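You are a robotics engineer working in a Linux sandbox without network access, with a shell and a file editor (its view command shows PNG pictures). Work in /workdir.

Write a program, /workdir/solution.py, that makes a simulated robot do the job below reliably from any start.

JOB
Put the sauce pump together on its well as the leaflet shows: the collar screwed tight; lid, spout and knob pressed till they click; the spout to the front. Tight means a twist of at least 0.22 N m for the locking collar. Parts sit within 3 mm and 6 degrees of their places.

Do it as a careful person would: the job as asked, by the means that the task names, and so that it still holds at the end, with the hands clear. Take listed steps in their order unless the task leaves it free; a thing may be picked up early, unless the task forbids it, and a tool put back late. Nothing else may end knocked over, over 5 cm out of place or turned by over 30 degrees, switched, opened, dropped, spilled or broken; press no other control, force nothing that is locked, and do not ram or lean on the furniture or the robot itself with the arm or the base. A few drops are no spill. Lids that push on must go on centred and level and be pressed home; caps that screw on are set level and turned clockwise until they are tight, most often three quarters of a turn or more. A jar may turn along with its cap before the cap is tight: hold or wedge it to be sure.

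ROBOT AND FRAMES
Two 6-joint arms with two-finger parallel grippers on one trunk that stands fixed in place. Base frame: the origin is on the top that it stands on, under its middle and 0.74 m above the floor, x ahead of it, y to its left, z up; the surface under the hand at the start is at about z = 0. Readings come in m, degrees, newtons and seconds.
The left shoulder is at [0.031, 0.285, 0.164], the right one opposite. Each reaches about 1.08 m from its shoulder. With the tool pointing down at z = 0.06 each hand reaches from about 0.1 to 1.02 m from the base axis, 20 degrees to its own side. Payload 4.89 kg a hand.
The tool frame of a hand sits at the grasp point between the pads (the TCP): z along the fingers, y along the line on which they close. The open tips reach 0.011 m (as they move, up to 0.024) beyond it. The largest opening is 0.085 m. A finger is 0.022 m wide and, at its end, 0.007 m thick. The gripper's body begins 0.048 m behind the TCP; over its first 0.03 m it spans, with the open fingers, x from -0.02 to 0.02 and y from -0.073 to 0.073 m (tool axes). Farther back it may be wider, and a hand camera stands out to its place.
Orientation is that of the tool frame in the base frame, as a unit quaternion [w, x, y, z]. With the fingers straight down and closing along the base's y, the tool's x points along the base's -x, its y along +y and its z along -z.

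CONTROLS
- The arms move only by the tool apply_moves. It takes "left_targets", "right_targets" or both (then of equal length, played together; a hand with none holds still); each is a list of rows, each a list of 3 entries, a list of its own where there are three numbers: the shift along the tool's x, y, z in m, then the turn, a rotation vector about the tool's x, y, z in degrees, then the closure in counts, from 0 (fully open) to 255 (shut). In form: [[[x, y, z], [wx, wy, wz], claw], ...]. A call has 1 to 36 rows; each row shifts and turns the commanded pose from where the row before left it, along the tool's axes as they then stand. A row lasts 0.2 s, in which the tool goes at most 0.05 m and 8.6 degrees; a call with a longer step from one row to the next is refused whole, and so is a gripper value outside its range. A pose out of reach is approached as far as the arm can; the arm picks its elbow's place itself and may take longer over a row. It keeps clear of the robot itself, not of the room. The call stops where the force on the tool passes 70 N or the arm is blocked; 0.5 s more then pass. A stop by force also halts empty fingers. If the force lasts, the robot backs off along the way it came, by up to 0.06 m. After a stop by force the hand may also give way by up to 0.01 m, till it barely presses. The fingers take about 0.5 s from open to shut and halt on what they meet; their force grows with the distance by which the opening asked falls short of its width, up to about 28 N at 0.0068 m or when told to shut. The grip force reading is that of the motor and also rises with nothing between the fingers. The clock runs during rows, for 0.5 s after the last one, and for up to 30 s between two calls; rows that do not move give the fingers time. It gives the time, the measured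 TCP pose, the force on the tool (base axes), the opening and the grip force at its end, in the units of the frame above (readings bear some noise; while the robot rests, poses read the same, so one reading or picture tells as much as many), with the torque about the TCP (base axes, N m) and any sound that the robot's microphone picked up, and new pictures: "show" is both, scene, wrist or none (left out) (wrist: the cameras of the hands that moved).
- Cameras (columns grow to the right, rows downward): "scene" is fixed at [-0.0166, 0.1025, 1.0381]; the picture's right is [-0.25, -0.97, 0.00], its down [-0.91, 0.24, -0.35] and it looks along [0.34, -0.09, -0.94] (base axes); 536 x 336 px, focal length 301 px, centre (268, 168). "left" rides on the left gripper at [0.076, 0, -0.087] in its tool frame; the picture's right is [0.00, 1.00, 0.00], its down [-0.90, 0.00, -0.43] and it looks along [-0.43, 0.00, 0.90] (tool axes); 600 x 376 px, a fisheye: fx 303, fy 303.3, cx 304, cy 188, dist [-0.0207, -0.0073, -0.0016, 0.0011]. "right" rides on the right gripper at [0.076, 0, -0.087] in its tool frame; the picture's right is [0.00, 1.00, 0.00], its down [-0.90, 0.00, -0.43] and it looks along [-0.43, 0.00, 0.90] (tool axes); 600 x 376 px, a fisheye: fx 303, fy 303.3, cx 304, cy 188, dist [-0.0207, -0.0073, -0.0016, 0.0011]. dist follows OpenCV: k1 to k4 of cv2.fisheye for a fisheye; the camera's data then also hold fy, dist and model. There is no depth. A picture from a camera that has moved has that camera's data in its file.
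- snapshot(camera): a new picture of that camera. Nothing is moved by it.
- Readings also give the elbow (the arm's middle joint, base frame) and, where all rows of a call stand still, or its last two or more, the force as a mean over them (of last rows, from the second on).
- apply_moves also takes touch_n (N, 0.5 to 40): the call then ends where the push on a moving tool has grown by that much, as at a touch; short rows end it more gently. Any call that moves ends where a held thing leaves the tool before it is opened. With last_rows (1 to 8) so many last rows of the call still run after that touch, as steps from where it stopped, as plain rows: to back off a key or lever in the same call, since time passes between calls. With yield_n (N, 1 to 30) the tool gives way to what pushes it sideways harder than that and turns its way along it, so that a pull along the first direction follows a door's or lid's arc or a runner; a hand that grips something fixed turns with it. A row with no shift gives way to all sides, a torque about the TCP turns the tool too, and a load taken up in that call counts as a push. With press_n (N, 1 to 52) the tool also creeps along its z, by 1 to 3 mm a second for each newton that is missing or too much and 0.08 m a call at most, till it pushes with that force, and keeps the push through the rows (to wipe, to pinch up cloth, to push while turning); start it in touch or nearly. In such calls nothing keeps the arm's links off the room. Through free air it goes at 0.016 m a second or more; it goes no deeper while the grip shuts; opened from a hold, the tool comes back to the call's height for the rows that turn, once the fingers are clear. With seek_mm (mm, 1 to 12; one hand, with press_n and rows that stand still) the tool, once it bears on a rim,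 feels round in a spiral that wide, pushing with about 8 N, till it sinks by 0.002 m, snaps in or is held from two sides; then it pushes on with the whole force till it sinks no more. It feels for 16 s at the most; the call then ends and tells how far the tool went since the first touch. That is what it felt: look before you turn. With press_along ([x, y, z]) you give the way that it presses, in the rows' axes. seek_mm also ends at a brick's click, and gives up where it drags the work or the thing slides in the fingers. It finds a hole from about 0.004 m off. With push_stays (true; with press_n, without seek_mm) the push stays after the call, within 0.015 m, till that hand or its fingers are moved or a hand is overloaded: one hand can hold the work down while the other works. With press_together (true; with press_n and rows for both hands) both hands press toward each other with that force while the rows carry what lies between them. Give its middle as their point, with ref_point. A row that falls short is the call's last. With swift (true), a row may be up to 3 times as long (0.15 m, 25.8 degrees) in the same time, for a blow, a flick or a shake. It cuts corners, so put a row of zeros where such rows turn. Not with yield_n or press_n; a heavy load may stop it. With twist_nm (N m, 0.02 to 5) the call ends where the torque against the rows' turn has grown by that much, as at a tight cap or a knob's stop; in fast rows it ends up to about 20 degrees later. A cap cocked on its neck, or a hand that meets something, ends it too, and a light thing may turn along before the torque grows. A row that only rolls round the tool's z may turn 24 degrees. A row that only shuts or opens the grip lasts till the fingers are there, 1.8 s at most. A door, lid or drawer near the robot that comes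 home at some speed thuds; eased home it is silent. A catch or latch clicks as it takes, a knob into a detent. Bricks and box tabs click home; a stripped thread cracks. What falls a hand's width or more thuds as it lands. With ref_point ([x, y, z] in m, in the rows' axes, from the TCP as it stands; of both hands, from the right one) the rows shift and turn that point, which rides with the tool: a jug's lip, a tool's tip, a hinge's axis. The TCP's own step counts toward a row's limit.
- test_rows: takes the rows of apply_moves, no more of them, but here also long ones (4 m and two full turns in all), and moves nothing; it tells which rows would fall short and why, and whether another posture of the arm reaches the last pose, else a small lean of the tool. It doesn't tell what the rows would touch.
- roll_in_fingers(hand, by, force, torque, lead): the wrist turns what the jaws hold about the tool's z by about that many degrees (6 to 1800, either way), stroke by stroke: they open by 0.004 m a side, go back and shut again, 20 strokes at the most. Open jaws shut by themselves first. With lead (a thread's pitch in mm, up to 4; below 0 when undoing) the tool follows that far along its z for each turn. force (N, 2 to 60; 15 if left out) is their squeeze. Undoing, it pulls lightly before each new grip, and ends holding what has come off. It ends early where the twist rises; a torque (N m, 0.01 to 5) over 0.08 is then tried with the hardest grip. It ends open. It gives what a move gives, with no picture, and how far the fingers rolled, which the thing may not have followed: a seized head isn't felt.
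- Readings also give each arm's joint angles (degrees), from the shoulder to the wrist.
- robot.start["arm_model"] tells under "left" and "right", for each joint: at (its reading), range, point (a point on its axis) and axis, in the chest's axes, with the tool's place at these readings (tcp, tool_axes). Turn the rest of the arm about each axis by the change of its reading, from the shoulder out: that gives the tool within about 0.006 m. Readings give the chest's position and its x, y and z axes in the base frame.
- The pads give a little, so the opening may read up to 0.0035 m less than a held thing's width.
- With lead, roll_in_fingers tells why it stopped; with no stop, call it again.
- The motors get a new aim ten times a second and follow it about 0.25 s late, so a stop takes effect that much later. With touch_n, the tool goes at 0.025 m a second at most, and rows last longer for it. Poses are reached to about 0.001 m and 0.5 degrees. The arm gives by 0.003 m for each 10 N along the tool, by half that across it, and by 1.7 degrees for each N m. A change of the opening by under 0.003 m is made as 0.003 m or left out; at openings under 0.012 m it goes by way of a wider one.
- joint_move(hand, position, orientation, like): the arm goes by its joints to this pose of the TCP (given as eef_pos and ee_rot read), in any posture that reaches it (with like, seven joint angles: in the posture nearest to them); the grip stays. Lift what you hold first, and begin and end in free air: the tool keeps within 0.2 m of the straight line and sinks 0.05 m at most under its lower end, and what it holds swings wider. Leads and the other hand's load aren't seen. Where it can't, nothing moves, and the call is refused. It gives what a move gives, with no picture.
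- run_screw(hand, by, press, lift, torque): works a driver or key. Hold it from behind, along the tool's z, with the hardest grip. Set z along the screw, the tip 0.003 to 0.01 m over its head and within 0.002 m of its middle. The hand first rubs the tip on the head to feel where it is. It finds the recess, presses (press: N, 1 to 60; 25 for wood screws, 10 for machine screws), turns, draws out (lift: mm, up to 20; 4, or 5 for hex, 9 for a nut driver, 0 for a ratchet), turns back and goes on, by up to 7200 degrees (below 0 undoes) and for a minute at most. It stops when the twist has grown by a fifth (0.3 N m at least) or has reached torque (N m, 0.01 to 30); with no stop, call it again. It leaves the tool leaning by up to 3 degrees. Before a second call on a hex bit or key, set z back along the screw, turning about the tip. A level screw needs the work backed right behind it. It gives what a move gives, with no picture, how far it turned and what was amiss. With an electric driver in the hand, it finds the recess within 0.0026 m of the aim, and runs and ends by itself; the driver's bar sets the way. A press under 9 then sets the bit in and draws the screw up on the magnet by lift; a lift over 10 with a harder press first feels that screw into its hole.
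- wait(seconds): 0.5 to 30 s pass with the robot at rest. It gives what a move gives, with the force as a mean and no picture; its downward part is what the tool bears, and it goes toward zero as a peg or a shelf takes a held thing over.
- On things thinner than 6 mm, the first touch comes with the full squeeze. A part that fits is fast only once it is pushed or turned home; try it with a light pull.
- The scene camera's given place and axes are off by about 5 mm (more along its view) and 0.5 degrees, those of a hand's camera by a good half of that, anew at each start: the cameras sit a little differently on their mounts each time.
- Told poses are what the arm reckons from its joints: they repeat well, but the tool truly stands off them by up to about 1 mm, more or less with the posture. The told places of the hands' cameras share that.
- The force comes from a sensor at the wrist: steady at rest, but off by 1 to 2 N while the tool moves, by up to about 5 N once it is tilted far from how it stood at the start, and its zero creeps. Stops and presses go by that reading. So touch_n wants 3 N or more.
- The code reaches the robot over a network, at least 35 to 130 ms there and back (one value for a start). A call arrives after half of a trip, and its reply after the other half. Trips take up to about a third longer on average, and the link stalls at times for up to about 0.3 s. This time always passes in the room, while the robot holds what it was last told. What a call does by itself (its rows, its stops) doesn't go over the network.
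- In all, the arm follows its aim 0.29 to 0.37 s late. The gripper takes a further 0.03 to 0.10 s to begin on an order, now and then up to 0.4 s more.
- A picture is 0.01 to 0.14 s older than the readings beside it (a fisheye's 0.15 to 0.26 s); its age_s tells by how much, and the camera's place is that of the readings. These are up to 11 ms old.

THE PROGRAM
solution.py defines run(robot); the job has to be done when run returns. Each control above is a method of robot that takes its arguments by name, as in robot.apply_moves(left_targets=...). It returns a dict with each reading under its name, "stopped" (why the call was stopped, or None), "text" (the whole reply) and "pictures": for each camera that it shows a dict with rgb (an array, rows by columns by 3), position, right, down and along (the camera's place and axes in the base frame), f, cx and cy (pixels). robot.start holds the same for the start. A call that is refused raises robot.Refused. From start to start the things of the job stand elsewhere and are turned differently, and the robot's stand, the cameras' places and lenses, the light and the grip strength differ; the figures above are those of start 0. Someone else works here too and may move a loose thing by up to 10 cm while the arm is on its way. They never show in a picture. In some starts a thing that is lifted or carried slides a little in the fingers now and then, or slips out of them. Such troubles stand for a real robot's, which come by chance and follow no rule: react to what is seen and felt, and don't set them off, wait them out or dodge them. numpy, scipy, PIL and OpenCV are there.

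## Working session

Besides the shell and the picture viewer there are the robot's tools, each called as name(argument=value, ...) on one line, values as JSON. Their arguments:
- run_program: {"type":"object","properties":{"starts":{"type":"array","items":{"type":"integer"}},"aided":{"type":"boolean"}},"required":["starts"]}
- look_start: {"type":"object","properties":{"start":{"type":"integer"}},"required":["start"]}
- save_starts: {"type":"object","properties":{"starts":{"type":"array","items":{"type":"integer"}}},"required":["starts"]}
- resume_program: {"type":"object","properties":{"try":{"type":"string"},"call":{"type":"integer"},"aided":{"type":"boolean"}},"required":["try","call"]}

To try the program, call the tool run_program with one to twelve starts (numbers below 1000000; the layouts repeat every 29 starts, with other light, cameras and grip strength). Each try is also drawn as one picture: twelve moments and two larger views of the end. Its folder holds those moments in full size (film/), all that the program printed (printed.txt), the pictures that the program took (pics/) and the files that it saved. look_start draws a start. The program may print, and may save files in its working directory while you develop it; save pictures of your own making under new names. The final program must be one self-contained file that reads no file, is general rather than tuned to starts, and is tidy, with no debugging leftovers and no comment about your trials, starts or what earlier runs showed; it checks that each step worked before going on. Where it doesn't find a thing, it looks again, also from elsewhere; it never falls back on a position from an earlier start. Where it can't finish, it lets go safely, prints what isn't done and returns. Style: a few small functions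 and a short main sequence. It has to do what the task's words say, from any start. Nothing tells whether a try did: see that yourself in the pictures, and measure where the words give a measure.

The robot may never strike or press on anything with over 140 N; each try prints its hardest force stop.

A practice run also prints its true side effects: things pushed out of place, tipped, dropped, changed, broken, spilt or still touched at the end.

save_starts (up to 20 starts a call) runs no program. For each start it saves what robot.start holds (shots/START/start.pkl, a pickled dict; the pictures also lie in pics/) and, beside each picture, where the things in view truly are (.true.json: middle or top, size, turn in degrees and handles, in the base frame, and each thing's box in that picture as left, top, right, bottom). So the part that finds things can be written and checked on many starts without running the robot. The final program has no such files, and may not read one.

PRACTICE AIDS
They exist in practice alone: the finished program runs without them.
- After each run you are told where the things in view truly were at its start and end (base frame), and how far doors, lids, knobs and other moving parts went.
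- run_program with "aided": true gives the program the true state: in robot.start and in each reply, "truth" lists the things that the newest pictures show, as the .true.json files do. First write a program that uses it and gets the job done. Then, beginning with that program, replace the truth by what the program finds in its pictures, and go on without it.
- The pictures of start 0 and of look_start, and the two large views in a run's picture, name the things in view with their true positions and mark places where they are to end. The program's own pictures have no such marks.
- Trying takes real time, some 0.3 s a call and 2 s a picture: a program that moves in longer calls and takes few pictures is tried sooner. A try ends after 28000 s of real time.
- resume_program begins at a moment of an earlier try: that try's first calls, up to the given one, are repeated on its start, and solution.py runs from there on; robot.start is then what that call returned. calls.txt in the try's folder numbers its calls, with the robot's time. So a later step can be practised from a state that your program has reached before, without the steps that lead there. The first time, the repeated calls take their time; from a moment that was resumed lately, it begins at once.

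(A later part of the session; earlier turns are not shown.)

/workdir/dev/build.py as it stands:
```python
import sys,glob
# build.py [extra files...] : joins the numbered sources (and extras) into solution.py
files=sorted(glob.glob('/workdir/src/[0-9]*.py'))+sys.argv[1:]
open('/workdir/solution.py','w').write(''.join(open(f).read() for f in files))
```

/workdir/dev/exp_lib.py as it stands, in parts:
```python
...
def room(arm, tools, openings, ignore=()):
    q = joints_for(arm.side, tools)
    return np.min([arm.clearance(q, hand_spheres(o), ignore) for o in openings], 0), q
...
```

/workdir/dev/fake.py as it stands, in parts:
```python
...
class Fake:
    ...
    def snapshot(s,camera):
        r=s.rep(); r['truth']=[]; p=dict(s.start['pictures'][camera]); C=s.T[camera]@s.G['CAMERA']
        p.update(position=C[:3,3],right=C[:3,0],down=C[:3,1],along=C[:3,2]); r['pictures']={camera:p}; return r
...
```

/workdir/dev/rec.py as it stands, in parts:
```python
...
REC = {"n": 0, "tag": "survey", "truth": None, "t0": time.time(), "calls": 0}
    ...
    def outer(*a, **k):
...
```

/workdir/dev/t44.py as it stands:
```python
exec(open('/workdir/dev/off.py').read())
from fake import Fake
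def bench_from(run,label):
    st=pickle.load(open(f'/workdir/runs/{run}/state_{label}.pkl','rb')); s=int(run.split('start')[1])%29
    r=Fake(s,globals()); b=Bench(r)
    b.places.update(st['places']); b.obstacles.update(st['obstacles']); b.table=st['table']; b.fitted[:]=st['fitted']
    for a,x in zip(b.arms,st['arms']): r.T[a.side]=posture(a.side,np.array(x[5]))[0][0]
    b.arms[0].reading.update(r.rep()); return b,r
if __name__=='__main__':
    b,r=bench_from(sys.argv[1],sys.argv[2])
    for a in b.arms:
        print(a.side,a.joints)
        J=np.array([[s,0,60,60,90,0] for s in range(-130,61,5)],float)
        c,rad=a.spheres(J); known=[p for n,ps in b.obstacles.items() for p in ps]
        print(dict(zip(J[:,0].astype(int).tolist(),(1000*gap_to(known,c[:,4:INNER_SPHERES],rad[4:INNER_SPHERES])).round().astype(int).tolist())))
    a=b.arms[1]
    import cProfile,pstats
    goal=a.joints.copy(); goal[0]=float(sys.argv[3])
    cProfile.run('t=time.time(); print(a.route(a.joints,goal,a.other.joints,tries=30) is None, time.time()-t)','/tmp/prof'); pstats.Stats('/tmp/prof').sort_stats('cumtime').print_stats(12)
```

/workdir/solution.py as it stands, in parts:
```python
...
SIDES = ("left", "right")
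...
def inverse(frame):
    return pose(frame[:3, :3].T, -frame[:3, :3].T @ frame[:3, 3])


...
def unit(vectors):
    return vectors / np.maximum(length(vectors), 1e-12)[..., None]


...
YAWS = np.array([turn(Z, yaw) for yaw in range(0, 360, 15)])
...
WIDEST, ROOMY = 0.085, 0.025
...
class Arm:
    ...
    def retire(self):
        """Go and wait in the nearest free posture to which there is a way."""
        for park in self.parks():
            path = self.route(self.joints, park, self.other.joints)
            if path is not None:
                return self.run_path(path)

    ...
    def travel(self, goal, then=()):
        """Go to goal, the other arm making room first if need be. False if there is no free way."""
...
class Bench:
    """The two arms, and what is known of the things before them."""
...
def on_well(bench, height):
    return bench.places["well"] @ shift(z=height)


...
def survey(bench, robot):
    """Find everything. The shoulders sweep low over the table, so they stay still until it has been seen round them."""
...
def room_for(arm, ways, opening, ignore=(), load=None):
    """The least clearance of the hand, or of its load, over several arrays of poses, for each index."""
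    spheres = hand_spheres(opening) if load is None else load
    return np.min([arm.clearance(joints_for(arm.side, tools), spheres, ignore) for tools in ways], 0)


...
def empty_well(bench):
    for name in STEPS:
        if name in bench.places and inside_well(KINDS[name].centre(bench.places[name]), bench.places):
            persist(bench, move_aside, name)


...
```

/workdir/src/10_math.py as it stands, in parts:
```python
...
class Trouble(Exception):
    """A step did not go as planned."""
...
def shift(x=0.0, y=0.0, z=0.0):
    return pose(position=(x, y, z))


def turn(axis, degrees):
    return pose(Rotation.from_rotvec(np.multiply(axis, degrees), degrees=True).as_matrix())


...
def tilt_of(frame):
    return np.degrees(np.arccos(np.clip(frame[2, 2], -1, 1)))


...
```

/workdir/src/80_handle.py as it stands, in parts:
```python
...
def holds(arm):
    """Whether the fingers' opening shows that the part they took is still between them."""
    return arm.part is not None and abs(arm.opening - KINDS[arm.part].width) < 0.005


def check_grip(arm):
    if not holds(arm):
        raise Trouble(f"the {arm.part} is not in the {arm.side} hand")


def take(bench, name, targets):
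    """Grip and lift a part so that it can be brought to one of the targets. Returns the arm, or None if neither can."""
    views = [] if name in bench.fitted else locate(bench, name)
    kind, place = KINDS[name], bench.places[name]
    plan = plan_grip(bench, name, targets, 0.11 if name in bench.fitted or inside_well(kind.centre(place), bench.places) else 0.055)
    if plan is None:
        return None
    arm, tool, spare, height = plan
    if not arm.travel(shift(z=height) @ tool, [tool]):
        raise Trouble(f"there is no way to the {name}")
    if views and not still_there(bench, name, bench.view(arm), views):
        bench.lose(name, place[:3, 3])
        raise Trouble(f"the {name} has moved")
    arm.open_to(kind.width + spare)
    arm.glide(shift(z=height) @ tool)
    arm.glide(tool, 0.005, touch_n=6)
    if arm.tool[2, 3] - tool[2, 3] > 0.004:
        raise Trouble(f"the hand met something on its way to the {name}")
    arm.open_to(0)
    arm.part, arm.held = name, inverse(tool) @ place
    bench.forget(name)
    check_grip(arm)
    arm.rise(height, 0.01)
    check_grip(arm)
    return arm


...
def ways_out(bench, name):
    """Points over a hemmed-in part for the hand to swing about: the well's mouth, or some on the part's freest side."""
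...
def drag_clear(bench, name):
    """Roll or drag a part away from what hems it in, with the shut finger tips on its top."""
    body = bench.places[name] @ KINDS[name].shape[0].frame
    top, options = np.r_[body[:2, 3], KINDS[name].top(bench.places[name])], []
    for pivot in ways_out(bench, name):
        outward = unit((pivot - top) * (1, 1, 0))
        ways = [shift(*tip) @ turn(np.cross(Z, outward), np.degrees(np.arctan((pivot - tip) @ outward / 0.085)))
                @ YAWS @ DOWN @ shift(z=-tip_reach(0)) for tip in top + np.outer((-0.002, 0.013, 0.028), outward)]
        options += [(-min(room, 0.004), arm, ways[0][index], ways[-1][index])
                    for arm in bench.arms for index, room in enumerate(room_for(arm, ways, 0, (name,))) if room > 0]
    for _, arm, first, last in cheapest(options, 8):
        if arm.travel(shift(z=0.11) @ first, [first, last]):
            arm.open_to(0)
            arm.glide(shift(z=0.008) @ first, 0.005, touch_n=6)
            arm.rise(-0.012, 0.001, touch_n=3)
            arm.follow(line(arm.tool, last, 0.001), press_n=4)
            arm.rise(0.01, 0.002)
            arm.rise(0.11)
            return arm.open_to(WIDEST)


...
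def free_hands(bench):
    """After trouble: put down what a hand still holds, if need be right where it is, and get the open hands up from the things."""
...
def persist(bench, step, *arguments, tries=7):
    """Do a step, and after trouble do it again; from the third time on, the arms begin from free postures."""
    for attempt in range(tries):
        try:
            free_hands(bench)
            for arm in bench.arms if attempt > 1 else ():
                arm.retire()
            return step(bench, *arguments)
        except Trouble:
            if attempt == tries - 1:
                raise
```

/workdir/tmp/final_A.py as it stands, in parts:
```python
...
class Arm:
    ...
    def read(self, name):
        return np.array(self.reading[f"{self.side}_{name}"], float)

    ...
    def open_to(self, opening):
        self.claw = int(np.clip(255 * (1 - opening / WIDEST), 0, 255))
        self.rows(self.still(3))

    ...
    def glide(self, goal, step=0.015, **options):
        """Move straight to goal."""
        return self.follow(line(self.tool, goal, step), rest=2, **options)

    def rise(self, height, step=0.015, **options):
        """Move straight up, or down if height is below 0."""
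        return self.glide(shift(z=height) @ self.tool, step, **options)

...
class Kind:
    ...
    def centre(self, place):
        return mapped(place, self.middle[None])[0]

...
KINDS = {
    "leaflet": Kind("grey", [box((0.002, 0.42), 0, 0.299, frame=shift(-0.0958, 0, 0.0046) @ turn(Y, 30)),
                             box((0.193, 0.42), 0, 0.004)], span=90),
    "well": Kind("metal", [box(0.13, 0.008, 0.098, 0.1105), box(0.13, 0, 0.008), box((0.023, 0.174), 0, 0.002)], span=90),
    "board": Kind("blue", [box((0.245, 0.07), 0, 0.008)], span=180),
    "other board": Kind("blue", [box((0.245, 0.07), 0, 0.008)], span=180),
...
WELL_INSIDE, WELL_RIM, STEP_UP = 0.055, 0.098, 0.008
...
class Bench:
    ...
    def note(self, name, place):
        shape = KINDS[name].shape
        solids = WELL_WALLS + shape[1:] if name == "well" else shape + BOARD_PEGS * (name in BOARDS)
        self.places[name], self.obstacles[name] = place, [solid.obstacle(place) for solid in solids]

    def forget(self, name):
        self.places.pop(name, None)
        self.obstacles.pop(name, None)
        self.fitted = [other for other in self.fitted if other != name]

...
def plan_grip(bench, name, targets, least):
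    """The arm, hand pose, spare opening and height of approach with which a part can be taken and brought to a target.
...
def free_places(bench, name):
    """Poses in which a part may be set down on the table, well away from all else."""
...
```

View /workdir/runs/049_start1006/film.png

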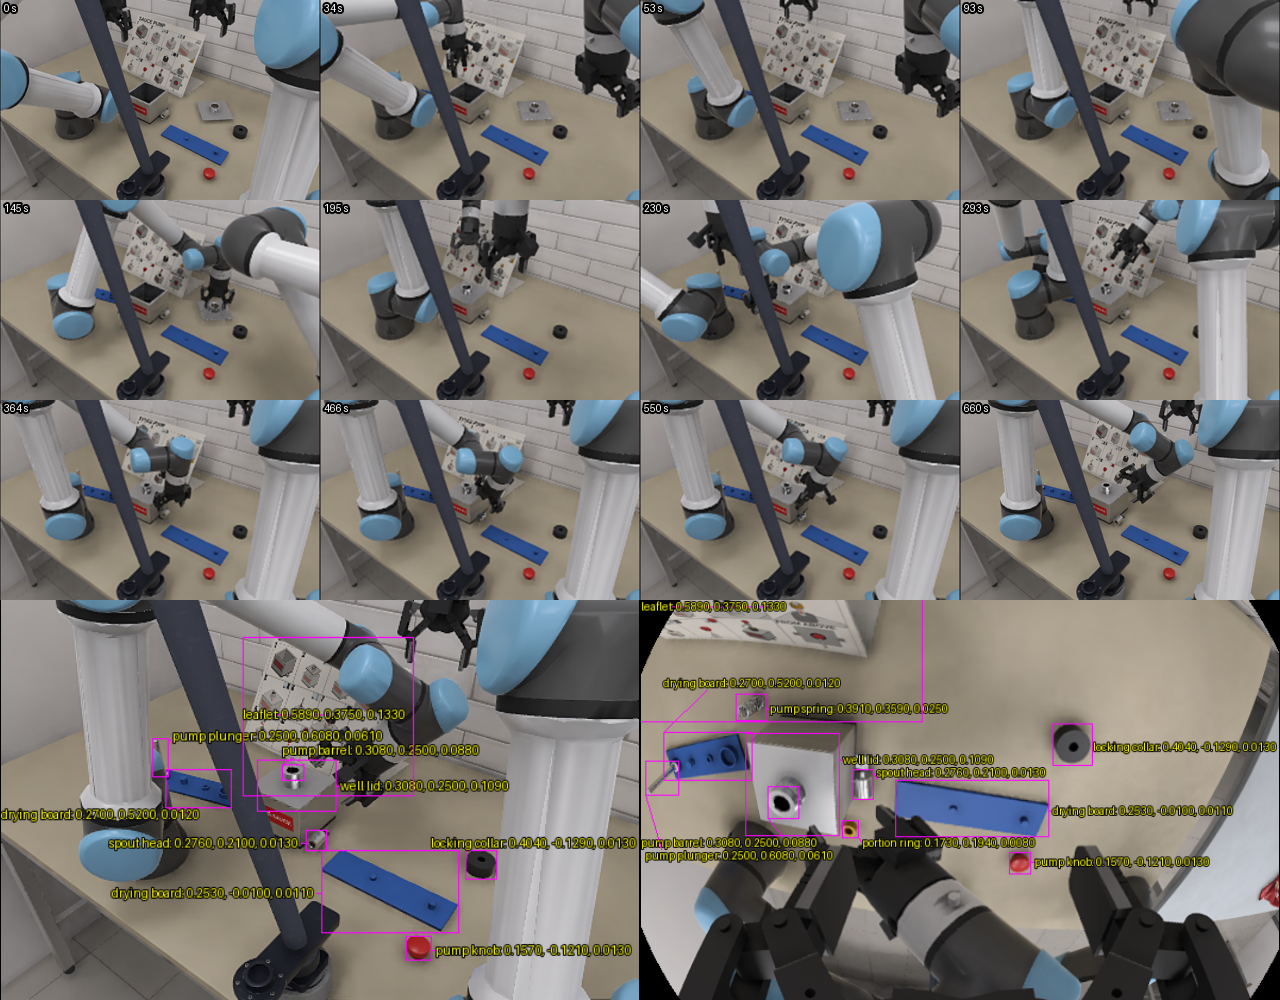

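```bash
cd /workdir && ls runs/049_start1006 runs/049_start1006/pics | head -130 | tr '\n' ' '; echo; cat runs/049_start1006/printed.txt; wc -l runs/049_start1006/calls.txt; sed -n 1,250p runs/049_start1006/calls.txt | cut -c1-170 | sed -n 30,250p
```

```text
runs/049_start1006: calls.txt film film.png pics printed.txt solution.py  runs/049_start1006/pics: 000_left.json 000_left.png 000_right.json 000_right.png 000_scene.json 000_scene.png 003_left.json 003_left.png 005_left.json 005_left.png 008_right.json 008_right.png 011_right.json 011_right.png 014_left.json 014_left.png 017_left.json 017_left.png 019_left.json 019_left.png 022_left.json 022_left.png 026_right.json 026_right.png 029_right.json 029_right.png 031_right.json 031_right.png 034_right.json 034_right.png 037_left.json 037_left.png 040_right.json 040_right.png 042_right.json 042_right.png 045_right.json 045_right.png 048_left.json 048_left.png 051_left.json 051_left.png 053_left.json 053_left.png 061_left.json 061_left.png 065_right.json 065_right.png 083_left.json 083_left.png 085_right.json 085_right.png 089_left.json 089_left.png 093_left.json 093_left.png 096_right.json 096_right.png 104_right.json 104_right.png 106_left.json 106_left.png 117_right.json 117_right.png 119_right.json 119_right.png 122_left.json 122_left.png 125_left.json 125_left.png 127_left.json 127_left.png 143_left.json 143_left.png 146_left.json 146_left.png 148_left.json 148_left.png 152_left.json 152_left.png 160_left.json 160_left.png 163_left.json 163_left.png 166_left.json 166_left.png 168_left.json 168_left.png 170_left.json 170_left.png 173_left.json 173_left.png 186_left.json 186_left.png 189_left.json 189_left.png 192_left.json 192_left.png 203_left.json 203_left.png 205_left.json 205_left.png 207_left.json 207_left.png 219_left.json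 219_left.png 221_left.json 221_left.png 223_left.json 223_left.png 225_left.json 225_left.png 228_left.json 228_left.png 230_left.json 230_left.png 241_left.json 241_left.png 244_left.json 244_left.png 246_left.json 
Not done: the spring is not in the left hand. Still to fit: spring, plunger, collar, ring, spout, knob.
238 runs/049_start1006/calls.txt
30 97.6 s apply_moves
31 97.6 s snapshot
32 100.9 s apply_moves
33 100.9 s snapshot
34 127.7 s apply_moves
35 127.7 s snapshot
36 134.4 s apply_moves
37 134.6 s snapshot
38 138.2 s apply_moves
39 138.3 s snapshot
40 139.9 s apply_moves
41 141.3 s apply_moves
42 144.6 s apply_moves
43 146.1 s apply_moves
44 148.5 s apply_moves
45 152.1 s apply_moves
46 152.2 s snapshot
47 161.1 s apply_moves
48 166.2 s apply_moves
49 166.3 s snapshot
50 170.0 s apply_moves
51 171.3 s apply_moves
52 172.7 s apply_moves
53 174.8 s apply_moves
54 176.2 s apply_moves
55 177.5 s apply_moves
56 178.8 s apply_moves
57 180.2 s apply_moves
58 181.5 s apply_moves
59 182.8 s apply_moves
60 185.7 s apply_moves
61 188.0 s apply_moves
62 189.5 s apply_moves
63 194.9 s apply_moves
64 195.0 s snapshot
65 198.7 s apply_moves
66 198.8 s snapshot
67 202.9 s apply_moves
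68 205.7 s apply_moves
69 205.7 s snapshot
70 214.7 s apply_moves
71 217.0 s apply_moves
72 217.1 s snapshot
73 220.9 s apply_moves
74 224.0 s apply_moves
75 224.1 s snapshot
76 225.7 s apply_moves
77 227.0 s apply_moves
78 230.3 s apply_moves
79 231.9 s apply_moves
80 234.2 s apply_moves
81 237.7 s apply_moves
82 237.8 s snapshot
83 241.2 s apply_moves
84 241.2 s snapshot
85 245.4 s apply_moves
86 246.8 s apply_moves
87 248.1 s apply_moves
88 254.1 s apply_moves
89 255.6 s apply_moves
90 258.0 s apply_moves
91 259.5 s apply_moves
92 262.9 s apply_moves
93 263.0 s snapshot
94 269.6 s apply_moves
95 269.6 s snapshot
96 275.0 s apply_moves
97 275.1 s snapshot
98 283.6 s apply_moves
99 284.5 s apply_moves
100 284.5 s snapshot
101 286.2 s apply_moves
102 286.3 s snapshot
103 288.1 s apply_moves
104 289.4 s apply_moves
105 292.7 s apply_moves
106 294.3 s apply_moves
107 296.6 s apply_moves
108 300.6 s apply_moves
109 305.3 s apply_moves
110 306.7 s apply_moves
111 308.6 s apply_moves
112 310.1 s apply_moves
113 312.5 s apply_moves
114 314.2 s apply_moves
115 321.7 s apply_moves
116 321.8 s snapshot
117 324.9 s apply_moves
118 324.9 s snapshot
119 332.9 s apply_moves
120 333.0 s snapshot
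121 343.4 s apply_moves
122 346.5 s apply_moves
123 346.6 s snapshot
124 352.8 s apply_moves
125 354.3 s apply_moves
126 355.5 s apply_moves
127 357.4 s apply_moves
128 359.1 s apply_moves
129 363.7 s apply_moves
130 363.8 s snapshot
131 372.7 s apply_moves
132 374.2 s apply_moves
133 374.3 s snapshot
134 385.4 s apply_moves
135 385.5 s snapshot
136 394.4 s apply_moves
137 394.4 s snapshot
138 405.5 s apply_moves
139 405.6 s snapshot
140 414.5 s apply_moves
141 414.5 s snapshot
142 419.9 s apply_moves
143 421.8 s apply_moves
144 427.2 s apply_moves
145 428.7 s apply_moves
146 433.6 s apply_moves
147 435.9 s apply_moves
148 438.6 s apply_moves
149 440.4 s apply_moves
150 442.7 s apply_moves
151 444.1 s apply_moves
152 447.8 s apply_moves
153 447.9 s snapshot
154 456.6 s apply_moves
155 459.5 s apply_moves
156 459.6 s snapshot
157 465.7 s apply_moves
158 465.7 s snapshot
159 471.9 s apply_moves
160 473.0 s apply_moves
161 473.9 s apply_moves
162 475.8 s apply_moves
163 477.6 s apply_moves
164 480.5 s apply_moves
165 481.9 s apply_moves
166 490.6 s apply_moves
167 491.8 s apply_moves
168 491.8 s snapshot
169 498.2 s apply_moves
170 498.2 s snapshot
171 502.9 s apply_moves
172 503.0 s snapshot
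173 504.8 s apply_moves
174 506.2 s apply_moves
175 509.5 s apply_moves
176 511.0 s apply_moves
177 512.6 s apply_moves
178 515.1 s apply_moves
179 516.8 s apply_moves
180 519.4 s apply_moves
181 520.8 s apply_moves
182 526.1 s apply_moves
183 526.1 s snapshot
184 531.6 s apply_moves
185 531.6 s snapshot
186 536.3 s apply_moves
187 536.4 s snapshot
188 542.3 s apply_moves
189 542.4 s snapshot
190 549.9 s apply_moves
191 550.0 s snapshot
192 552.6 s apply_moves
193 552.6 s snapshot
194 554.3 s apply_moves
195 555.6 s apply_moves
196 559.1 s apply_moves
197 560.7 s apply_moves
198 562.2 s apply_moves
199 564.7 s apply_moves
200 566.7 s apply_moves
201 569.1 s apply_moves
202 570.5 s apply_moves
203 574.3 s apply_moves
204 574.4 s snapshot
205 580.5 s apply_moves
206 580.5 s snapshot
207 588.5 s apply_moves
208 588.5 s snapshot
209 595.8 s apply_moves
210 595.8 s snapshot
211 597.8 s apply_moves
212 599.1 s apply_moves
213 603.2 s apply_moves
214 604.9 s apply_moves
215 606.4 s apply_moves
216 609.2 s apply_moves
217 611.1 s apply_moves
218 613.7 s apply_moves
219 615.0 s apply_moves
220 618.3 s apply_moves
221 618.4 s snapshot
222 623.4 s apply_moves
223 623.5 s snapshot
224 627.2 s apply_moves
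225 627.3 s snapshot
226 632.8 s apply_moves
227 632.8 s snapshot
228 638.9 s apply_moves
229 639.0 s snapshot
230 644.9 s apply_moves
231 645.0 s snapshot
232 647.4 s apply_moves
233 648.8 s apply_moves
234 652.4 s apply_moves
235 654.1 s apply_moves
236 655.6 s apply_moves
237 658.4 s apply_moves
238 660.3 s apply_moves
```

```bash
cd /workdir && for d in runs/*; do s=${d##*start}; [ $((s % 29)) -eq 20 ] && echo $d $(ls $d | grep -c pkl); done; cat runs/049_start1006/pics/146_left.json | head -c 900; echo; grep -h "found\|search sp" $(for d in runs/*; do s=${d##*start}; [ $((s % 29)) -eq 20 ] && ls $d/log.txt 2>/dev/null; done) | cut -c1-330 | tail -30
```

```text
runs/022_start20 7
runs/023_start20 0
runs/025_start20 48
runs/035_start20 123
runs/041_start20 0
runs/043_start20 0
runs/045_start20 0
runs/046_start20 0
runs/049_start1006 0
{"position": [0.3232, 0.1729, 0.1874], "right": [0.7049, 0.7093, 0.0009], "down": [0.6928, -0.6888, 0.2132], "along": [0.1519, -0.1496, -0.977], "f": 303.0, "cx": 304.0, "cy": 188.0, "fy": 303.3, "dist": [-0.0207, -0.0073, -0.0016, 0.0011], "model": "fisheye", "age_s": 0.176}
  660 search spout 3 0.25 [290.6 197.6  21.4] t0.0 y126 TRUE [320. 208.  15.] t102 y16.0 foot -0.005
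  680 search spout 5 0.37 [317.6 205.3  22. ] t0.0 y95 TRUE [320. 208.  15.] t102 y16.0 foot -0.005
  693 search spout 2 0.38 [314.3 208.   21.4] t0.0 y97 TRUE [320. 208.  15.] t102 y16.0 foot -0.005
  720 search spout 1 0.18 [293.5 194.4  21.5] t0.0 y126 TRUE [316. 208.  15.] t104 y18.0 foot -0.006
  735 search spout 3 0.26 [292.9 204.7  21.4] t0.0 y123 TRUE [316. 208.  15.] t104 y18.0 foot -0.006
  746 search spout 2 0.0 None TRUE [316. 208.  15.] t104 y18.0 foot -0.006
  770 search spout 8 0.29 [292.9 205.2  21.3] t0.0 y123 TRUE [316. 208.  15.] t104 y18.0 foot -0.006
  784 search spout 2 0.27 [345.6 176.5   9.7] t90.0 y-149 TRUE [316. 208.  15.] t104 y18.0 foot -0.006
  822 search spout 12 0.38 [312.9 206.9  26. ] t9.2 y99 TRUE [316. 208.  15.] t104 y18.0 foot -0.006
  842 search spout 2 0.33 [284.5 189.4  19.7] t9.8 y150 TRUE [316. 208.  15.] t104 y18.0 foot -0.006
  875 search spout 1 0.17 [301.4 125.5  21.5] t0.0 y-116 TRUE [314. 208.  15.] t101 y25.0 foot -0.005
  889 search spout 3 0.28 [301.4 200.5  21.5] t0.0 y125 TRUE [314. 208.  15.] t101 y25.0 foot -0.005
  906 search spout 2 0.31 [354.6 171.8   9.9] t90.0 y-156 TRUE [314. 208.  15.] t101 y25.0 foot -0.005
  929 search spout 8 0.37 [308.4 212.7  28.6] t19.6 y108 TRUE [314. 208.  15.] t101 y25.0 foot -0.005
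  944 search spout 2 0.0 None TRUE [314. 208.  15.] t101 y25.0 foot -0.005
  986 search spout 12 0.41 [306.9 209.9  19.6] t11.8 y104 TRUE [314. 208.  15.] t101 y25.0 foot -0.005
 1005 search spout 2 0.0 None TRUE [314. 208.  15.] t101 y25.0 foot -0.005
 1044 search spout 12 0.35 [314.  207.7  24. ] t3.7 y106 TRUE [314. 208.  15.] t101 y25.0 foot -0.005
 1063 search spout 2 0.38 [308.6 208.3  21.6] t0.0 y106 TRUE [314. 208.  15.] t101 y25.0 foot -0.005
 1094 search spout 1 0.26 [293.  193.5  21.5] t0.0 y131 TRUE [319. 210.  15.] t104 y15.0 foot -0.006
 1108 search spout 2 0.0 None TRUE [319. 210.  15.] t104 y15.0 foot -0.006
 1123 search spout 5 0.26 [308.7 208.4  21.5] t0.0 y124 TRUE [319. 210.  15.] t104 y15.0 foot -0.006
 1139 search spout 2 0.28 [352.9 168.4   8.6] t80.6 y-165 TRUE [319. 210.  15.] t104 y15.0 foot -0.006
 1164 search spout 10 0.32 [316.4 212.9  21.2] t35.1 y103 TRUE [319. 210.  15.] t104 y15.0 foot -0.006
 1179 search spout 2 0.16 [289.7 171.6   5.5] t93.4 y-15 TRUE [319. 210.  15.] t104 y15.0 foot -0.006
 1216 search spout 12 0.31 [319.1 214.6  16.3] t10.9 y110 TRUE [319. 210.  15.] t104 y15.0 foot -0.006
 1238 search spout 2 0.05 [296.9 156.2  10.4] t84.6 y12 TRUE [319. 210.  15.] t104 y15.0 foot -0.006
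 1286 search spout 12 0.16 [311.  174.6  20.2] t6.1 y-173 TRUE [319. 210.  15.] t104 y15.0 foot -0.006
 1327 search spout 12 0.11 [ 26.6 354.1  21.3] t0.0 y131 TRUE [319. 210.  15.] t104 y15.0 foot -0.006
 1327 TROUBLE locate the spout was not found
```

```bash
cd /workdir && python3 - <<'EOF'
import cv2,numpy as np
ims=[]
for n in ('143_left','146_left','148_left','163_left','186_left','189_left'):
    im=cv2.imread(f'runs/049_start1006/pics/{n}.png'); cv2.putText(im,n,(5,18),0,0.6,(0,255,255),2); ims.append(im)
cv2.imwrite('tmp/a.png',np.vstack([np.hstack(ims[i:i+2]) for i in (0,2,4)]))
EOF
grep -h "TROUBLE" runs/04[0-4]*/log.txt runs/03*/log.txt | awk '{$1="";print}' | sort | uniq -c | sort -rn | head -40
```

```text
     11  TROUBLE move_aside neither hand can take the ball
      9  TROUBLE locate the ball was not found
      5  TROUBLE locate the knob was not found
      4  TROUBLE locate the plunger was not found
      4  TROUBLE free_hands there is no way to bring the barrel to its place
      3  TROUBLE move_aside the spout is not in the left hand
      3  TROUBLE fit_part the knob does not go in
      2  TROUBLE locate the spout was not found
      2  TROUBLE fit_part the spring had to be gripped anew
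      2  TROUBLE fit_part the knob is not in the left hand
      2  TROUBLE fit_part the barrel is not in the left hand
      1  TROUBLE move_aside there is no way to bring the barrel to its place
      1  TROUBLE move_aside the spring is not in the left hand
      1  TROUBLE move_aside the hand met something on its way to the spring
      1  TROUBLE move_aside neither hand can take the barrel
      1  TROUBLE fit_part there is no way to bring the spout to its place
      1  TROUBLE fit_part the spring is not in the right hand
      1  TROUBLE fit_part the spring does not go in
      1  TROUBLE fit_part the spout is not on the pump
      1  TROUBLE fit_part the spout is not in the right hand
      1  TROUBLE fit_part the ring is not in the right hand
      1  TROUBLE fit_part the ring has moved
      1  TROUBLE fit_part the right arm did not get through: stopped in row 7 (right hand): the held thing left the tool; the commanded pose is now the measured one
      1  TROUBLE fit_part the plunger is not on the pump
      1  TROUBLE fit_part the lid is not in the right hand
      1  TROUBLE fit_part the lid has moved
      1  TROUBLE fit_part the lid does not sit in its place
      1  TROUBLE fit_part the knob is not in the right hand
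      1  TROUBLE fit_part the knob has moved
      1  TROUBLE fit_part the hand met something on its way to the lid
      1  TROUBLE fit_part the hand met something on its way to the collar
      1  TROUBLE fit_part the collar is not in the right hand
```

View /workdir/tmp/a.png

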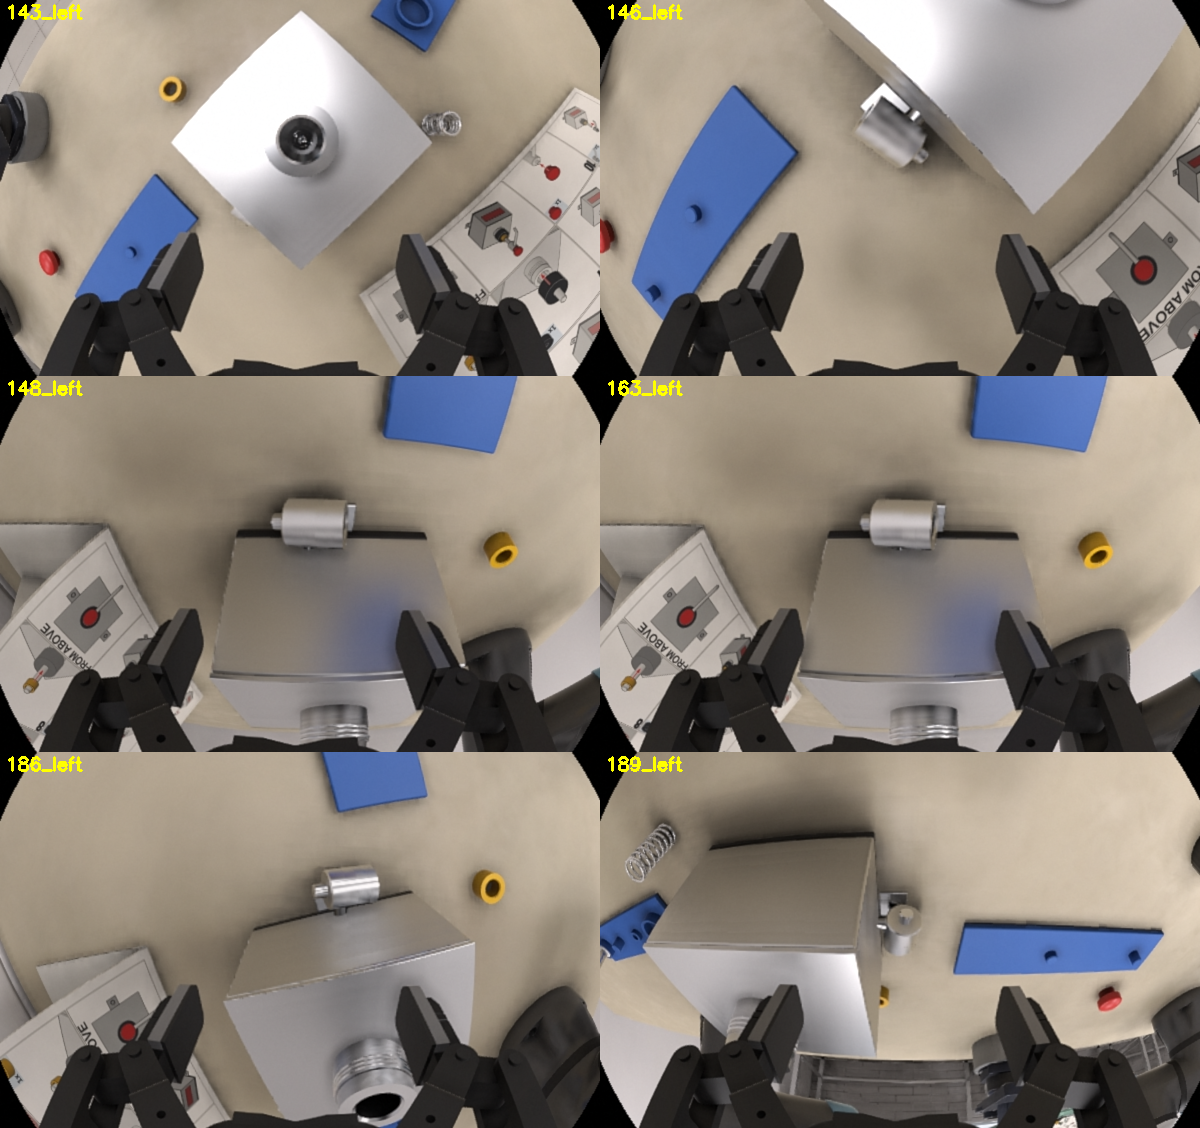

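```bash
cd /workdir && python3 - <<'EOF'
def sub(f,a,b,n=1):
    s=open(f).read(); assert s.count(a)==n,(f,a,s.count(a)); open(f,'w').write(s.replace(a,b))
sub('src/80_handle.py','''    bench.forget(name)
    check_grip(arm)
    arm.rise(height, 0.01)
    check_grip(arm)
    return arm
''','''    if holds(arm) and arm.rise(height, 0.01, touch_n=40)["stopped"] and holds(arm):
        arm.glide(tool, touch_n=10)
        arm.part = None
        arm.open_to(kind.width + spare)
        raise Trouble(f"the {name} is stuck")
    bench.forget(name)
    check_grip(arm)
    return arm
''')
sub('src/80_handle.py','''        except Trouble:
            if attempt == tries - 1:
                raise
''','''        except Trouble as trouble:
            if attempt == tries - 1:
                raise
            print(f"Trying again: {trouble}.")
''')
EOF
grep -l "aside_spring\|aside_barrel\|aside_knob\|aside_collar" runs/*/log.txt; ls tmp/x*.py
```

```text
runs/028_start0/log.txt
runs/032_start1/log.txt
runs/032_start11/log.txt
runs/035_start14/log.txt
runs/040_start83/log.txt
runs/044_start141/log.txt
tmp/x20.py
tmp/xd.py
```

```bash
cd /workdir && cat > dev/t72.py <<'EOF'
exec(open('/workdir/dev/t44.py').read().split("if __name__")[0])
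run=sys.argv[1]
for spec in sys.argv[2:]:
    name,_,rest=spec.partition(':'); rest=int(rest or 0)
    b,r=bench_from(run,'survey'); out=[]; k=KINDS[name]
    lim=0.055-k.width/2-0.001 if name!='barrel' else 0.033
    if rest: lim=0.028
    for fx,fy in ((0,0),(.15,.1),(.3,0),(.3,.3),(.6,0),(.6,.3),(.6,.6),(1,0),(1,.5),(1,1)):
        p=b.places['well']@shift(fx*lim,fy*lim,STEP_UP)@turn(Z,25)
        p=p@shift(*-(k.centre(k.rests[rest])*(1,1,0)))@k.rests[rest]; b.note(name,p); t=time.time()
        plan=None
        for rs in k.rests[:2]:
            plan=plan or plan_grip(b,name,free_places(b,name)@rs,0.11)
        out.append(f"({fx*lim*1000:.0f},{fy*lim*1000:.0f}):{'-' if plan is None else str(round(180-tilt_of(plan[1])))+'/'+str(int(plan[2]*1000))}")
    print(spec,' '.join(out),flush=True)
EOF
(timeout 500 python3 dev/t72.py 044_start141 spring spring:1 barrel ball > tmp/o1.txt 2>&1 &) ; timeout 500 python3 dev/t72.py 044_start141 knob collar ring; sleep 5; cat tmp/o1.txt
```

```text
knob (0,0):2/8 (5,4):4/8 (10,0):6/8 (10,10):9/8 (21,0):- (21,10):13/8 (21,21):20/8 (35,0):- (35,18):- (35,35):-
collar (0,0):2/8 (4,3):3/8 (8,0):9/8 (8,8):10/8 (17,0):7/8 (17,8):11/8 (17,17):12/8 (28,0):- (28,14):- (28,28):-
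ring (0,0):0/8 (6,4):2/8 (12,0):6/8 (12,12):12/8 (25,0):- (25,12):19/8 (25,25):- (41,0):- (41,21):- (41,41):-
spring (0,0):0/16 (6,4):0/16 (13,0):0/16 (13,13):15/16 (26,0):0/16 (26,13):30/8 (26,26):30/8 (43,0):15/8 (43,22):30/8 (43,43):-
spring:1 (0,0):- (4,3):- (8,0):- (8,8):- (17,0):- (17,8):- (17,17):- (28,0):- (28,14):- (28,28):-
barrel (0,0):0/16 (5,3):0/16 (10,0):0/16 (10,10):0/16 (20,0):0/16 (20,10):0/16 (20,20):0/16 (33,0):0/16 (33,16):0/16 (33,33):30/16
ball (0,0):8/8 (7,5):7/8 (14,0):- (14,14):17/8 (28,0):- (28,14):22/8 (28,28):27/8 (46,0):- (46,23):- (46,46):-
```

```bash
cd /workdir && python3 - <<'EOF'
def sub(f,a,b,n=1):
    s=open(f).read(); assert s.count(a)==n,(f,a,s.count(a)); open(f,'w').write(s.replace(a,b))
sub('src/80_handle.py','''    """Roll or drag a part away from what hems it in, with the shut finger tips on its top."""
    body = bench.places[name] @ KINDS[name].shape[0].frame
    top, options = np.r_[body[:2, 3], KINDS[name].top(bench.places[name])], []
    for pivot in ways_out(bench, name):
        outward = unit((pivot - top) * (1, 1, 0))
''','''    """Roll or drag a part away from what hems it in, with the shut finger tips as far back on its top as there is room."""
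    kind, place, options = KINDS[name], bench.places[name], []
    top = np.r_[(place @ kind.shape[0].frame)[:2, 3], kind.top(place)]
    for pivot, back in itertools.product(ways_out(bench, name), kind.width * np.array([0.1, 0.3, 0.5])):
        outward = unit((pivot - top) * (1, 1, 0))
''')
sub('src/80_handle.py','np.outer((-0.002, 0.013, 0.028), outward)]','np.outer(np.linspace(0, 0.03, 3) - back, outward)]')
sub('src/80_handle.py','options += [(-min(room, 0.004), arm,','options += [(-min(room, 0.002) - 0.2 * back, arm,')
EOF
sed -n '/^def drag_clear/,/^def move_aside/p' src/80_handle.py
cat > tmp/xw.py <<'EOF'

PLANS = [[("collar", 8, 8), ("knob", 28, 5)], [("spring", 20, 10), ("barrel", 25, -15)],
         [("knob", 5, -8), ("collar", 24, 10)], [("spring", 40, -20), ("ring", 35, 10)]]
class Proxy:
    def __init__(s, robot, start): s.__dict__.update(robot=robot, start=start)
    def __getattr__(s, k): return getattr(s.robot, k)
def put_in(bench, name, dx, dy):
    arm = take(bench, name, on_well(bench, 0.11) @ YAWS); w = KINDS[name].width + 0.008
    for h in np.arange(0.009, 0.11, 0.004):
        tools = on_well(bench, h) @ shift(dx, dy) @ YAWS @ inverse(arm.held)
        good = room_for(arm, [shift(z=u) @ tools for u in (0, .01, .02, .03, .05, .08)], w, (name,)) > 0.0005
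        for tool in tools[good]:
            if arm.travel(shift(z=0.13 - h) @ tool, [tool]):
                arm.glide(shift(z=0.13 - h) @ tool); arm.glide(tool, .005, touch_n=6); arm.open_to(w); arm.part = None; arm.rise(0.13); arm.open_to(WIDEST)
                return print("put", name, dx, dy, "from", round(h, 3))
def run(robot):
    bench = Bench(robot); homes = [a.tool for a in bench.arms]; survey(bench, robot); empty_well(bench)
    key = round(bench.places["well"][1, 3], 2), round(bench.places["lid"][0, 3], 2)
    index = int(np.argmin([np.abs(np.subtract(k, bench.places["lid"][:2, 3])).sum() for k in LIDS])) % 4
    for name, dx, dy in PLANS[index]:
        try:
            persist(bench, put_in, name, dx / 1000, dy / 1000, tries=3)
            for a in bench.arms: a.retire()
            for a, h in zip(bench.arms, homes): a.travel(a.offset @ h)
            start = dict(bench.arms[0].reading); pics = {}
            for s in SIDES: pics[s] = robot.snapshot(camera=s)["pictures"][s]
            start["pictures"] = pics; proxy = Proxy(robot, start)
            bench = Bench(proxy); REC["tag"] = "survey"; survey(bench, proxy)
            seen = bench.places.get(name)
            print(name, "seen", None if seen is None else (np.round(1000 * (KINDS[name].centre(seen) - bench.places["well"][:3, 3])), round(tilt_of(seen))), "call", REC["calls"])
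            empty_well(bench)
            seen = bench.places.get(name); print("  then", None if seen is None else np.round(1000 * KINDS[name].centre(seen)), "call", REC["calls"])
        except Trouble as t:
            print("FAILED", name, t); free_hands(bench)
LIDS = [(0.392, -0.184), (0.343, -0.116), (0.34, -0.415), (0.419, -0.06), (0.392, -0.11), (0.468, -0.179), (0.407, -0.255), (0.425, -0.145)]
EOF
python3 dev/build.py dev/rec.py tmp/xw.py; python3 -c "import ast;ast.parse(open('solution.py').read())"; python3 -c "print([(s,s%29) for s in (159,160,161,162,163,164,166,170)])"
```

```text
def drag_clear(bench, name):
    """Roll or drag a part away from what hems it in, with the shut finger tips as far back on its top as there is room."""
    kind, place, options = KINDS[name], bench.places[name], []
    top = np.r_[(place @ kind.shape[0].frame)[:2, 3], kind.top(place)]
    for pivot, back in itertools.product(ways_out(bench, name), kind.width * np.array([0.1, 0.3, 0.5])):
        outward = unit((pivot - top) * (1, 1, 0))
        ways = [shift(*tip) @ turn(np.cross(Z, outward), np.degrees(np.arctan((pivot - tip) @ outward / 0.085)))
                @ YAWS @ DOWN @ shift(z=-tip_reach(0)) for tip in top + np.outer(np.linspace(0, 0.03, 3) - back, outward)]
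        options += [(-min(room, 0.002) - 0.2 * back, arm, ways[0][index], ways[-1][index])
                    for arm in bench.arms for index, room in enumerate(room_for(arm, ways, 0, (name,))) if room > 0]
    for _, arm, first, last in cheapest(options, 8):
        if arm.travel(shift(z=0.11) @ first, [first, last]):
            arm.open_to(0)
            arm.glide(shift(z=0.008) @ first, 0.005, touch_n=6)
            arm.rise(-0.012, 0.001, touch_n=3)
            arm.follow(line(arm.tool, last, 0.001), press_n=4)
            arm.rise(0.01, 0.002)
            arm.rise(0.11)
            return arm.open_to(WIDEST)


def move_aside(bench, name):
[(159, 14), (160, 15), (161, 16), (162, 17), (163, 18), (164, 19), (166, 21), (170, 25)]
```

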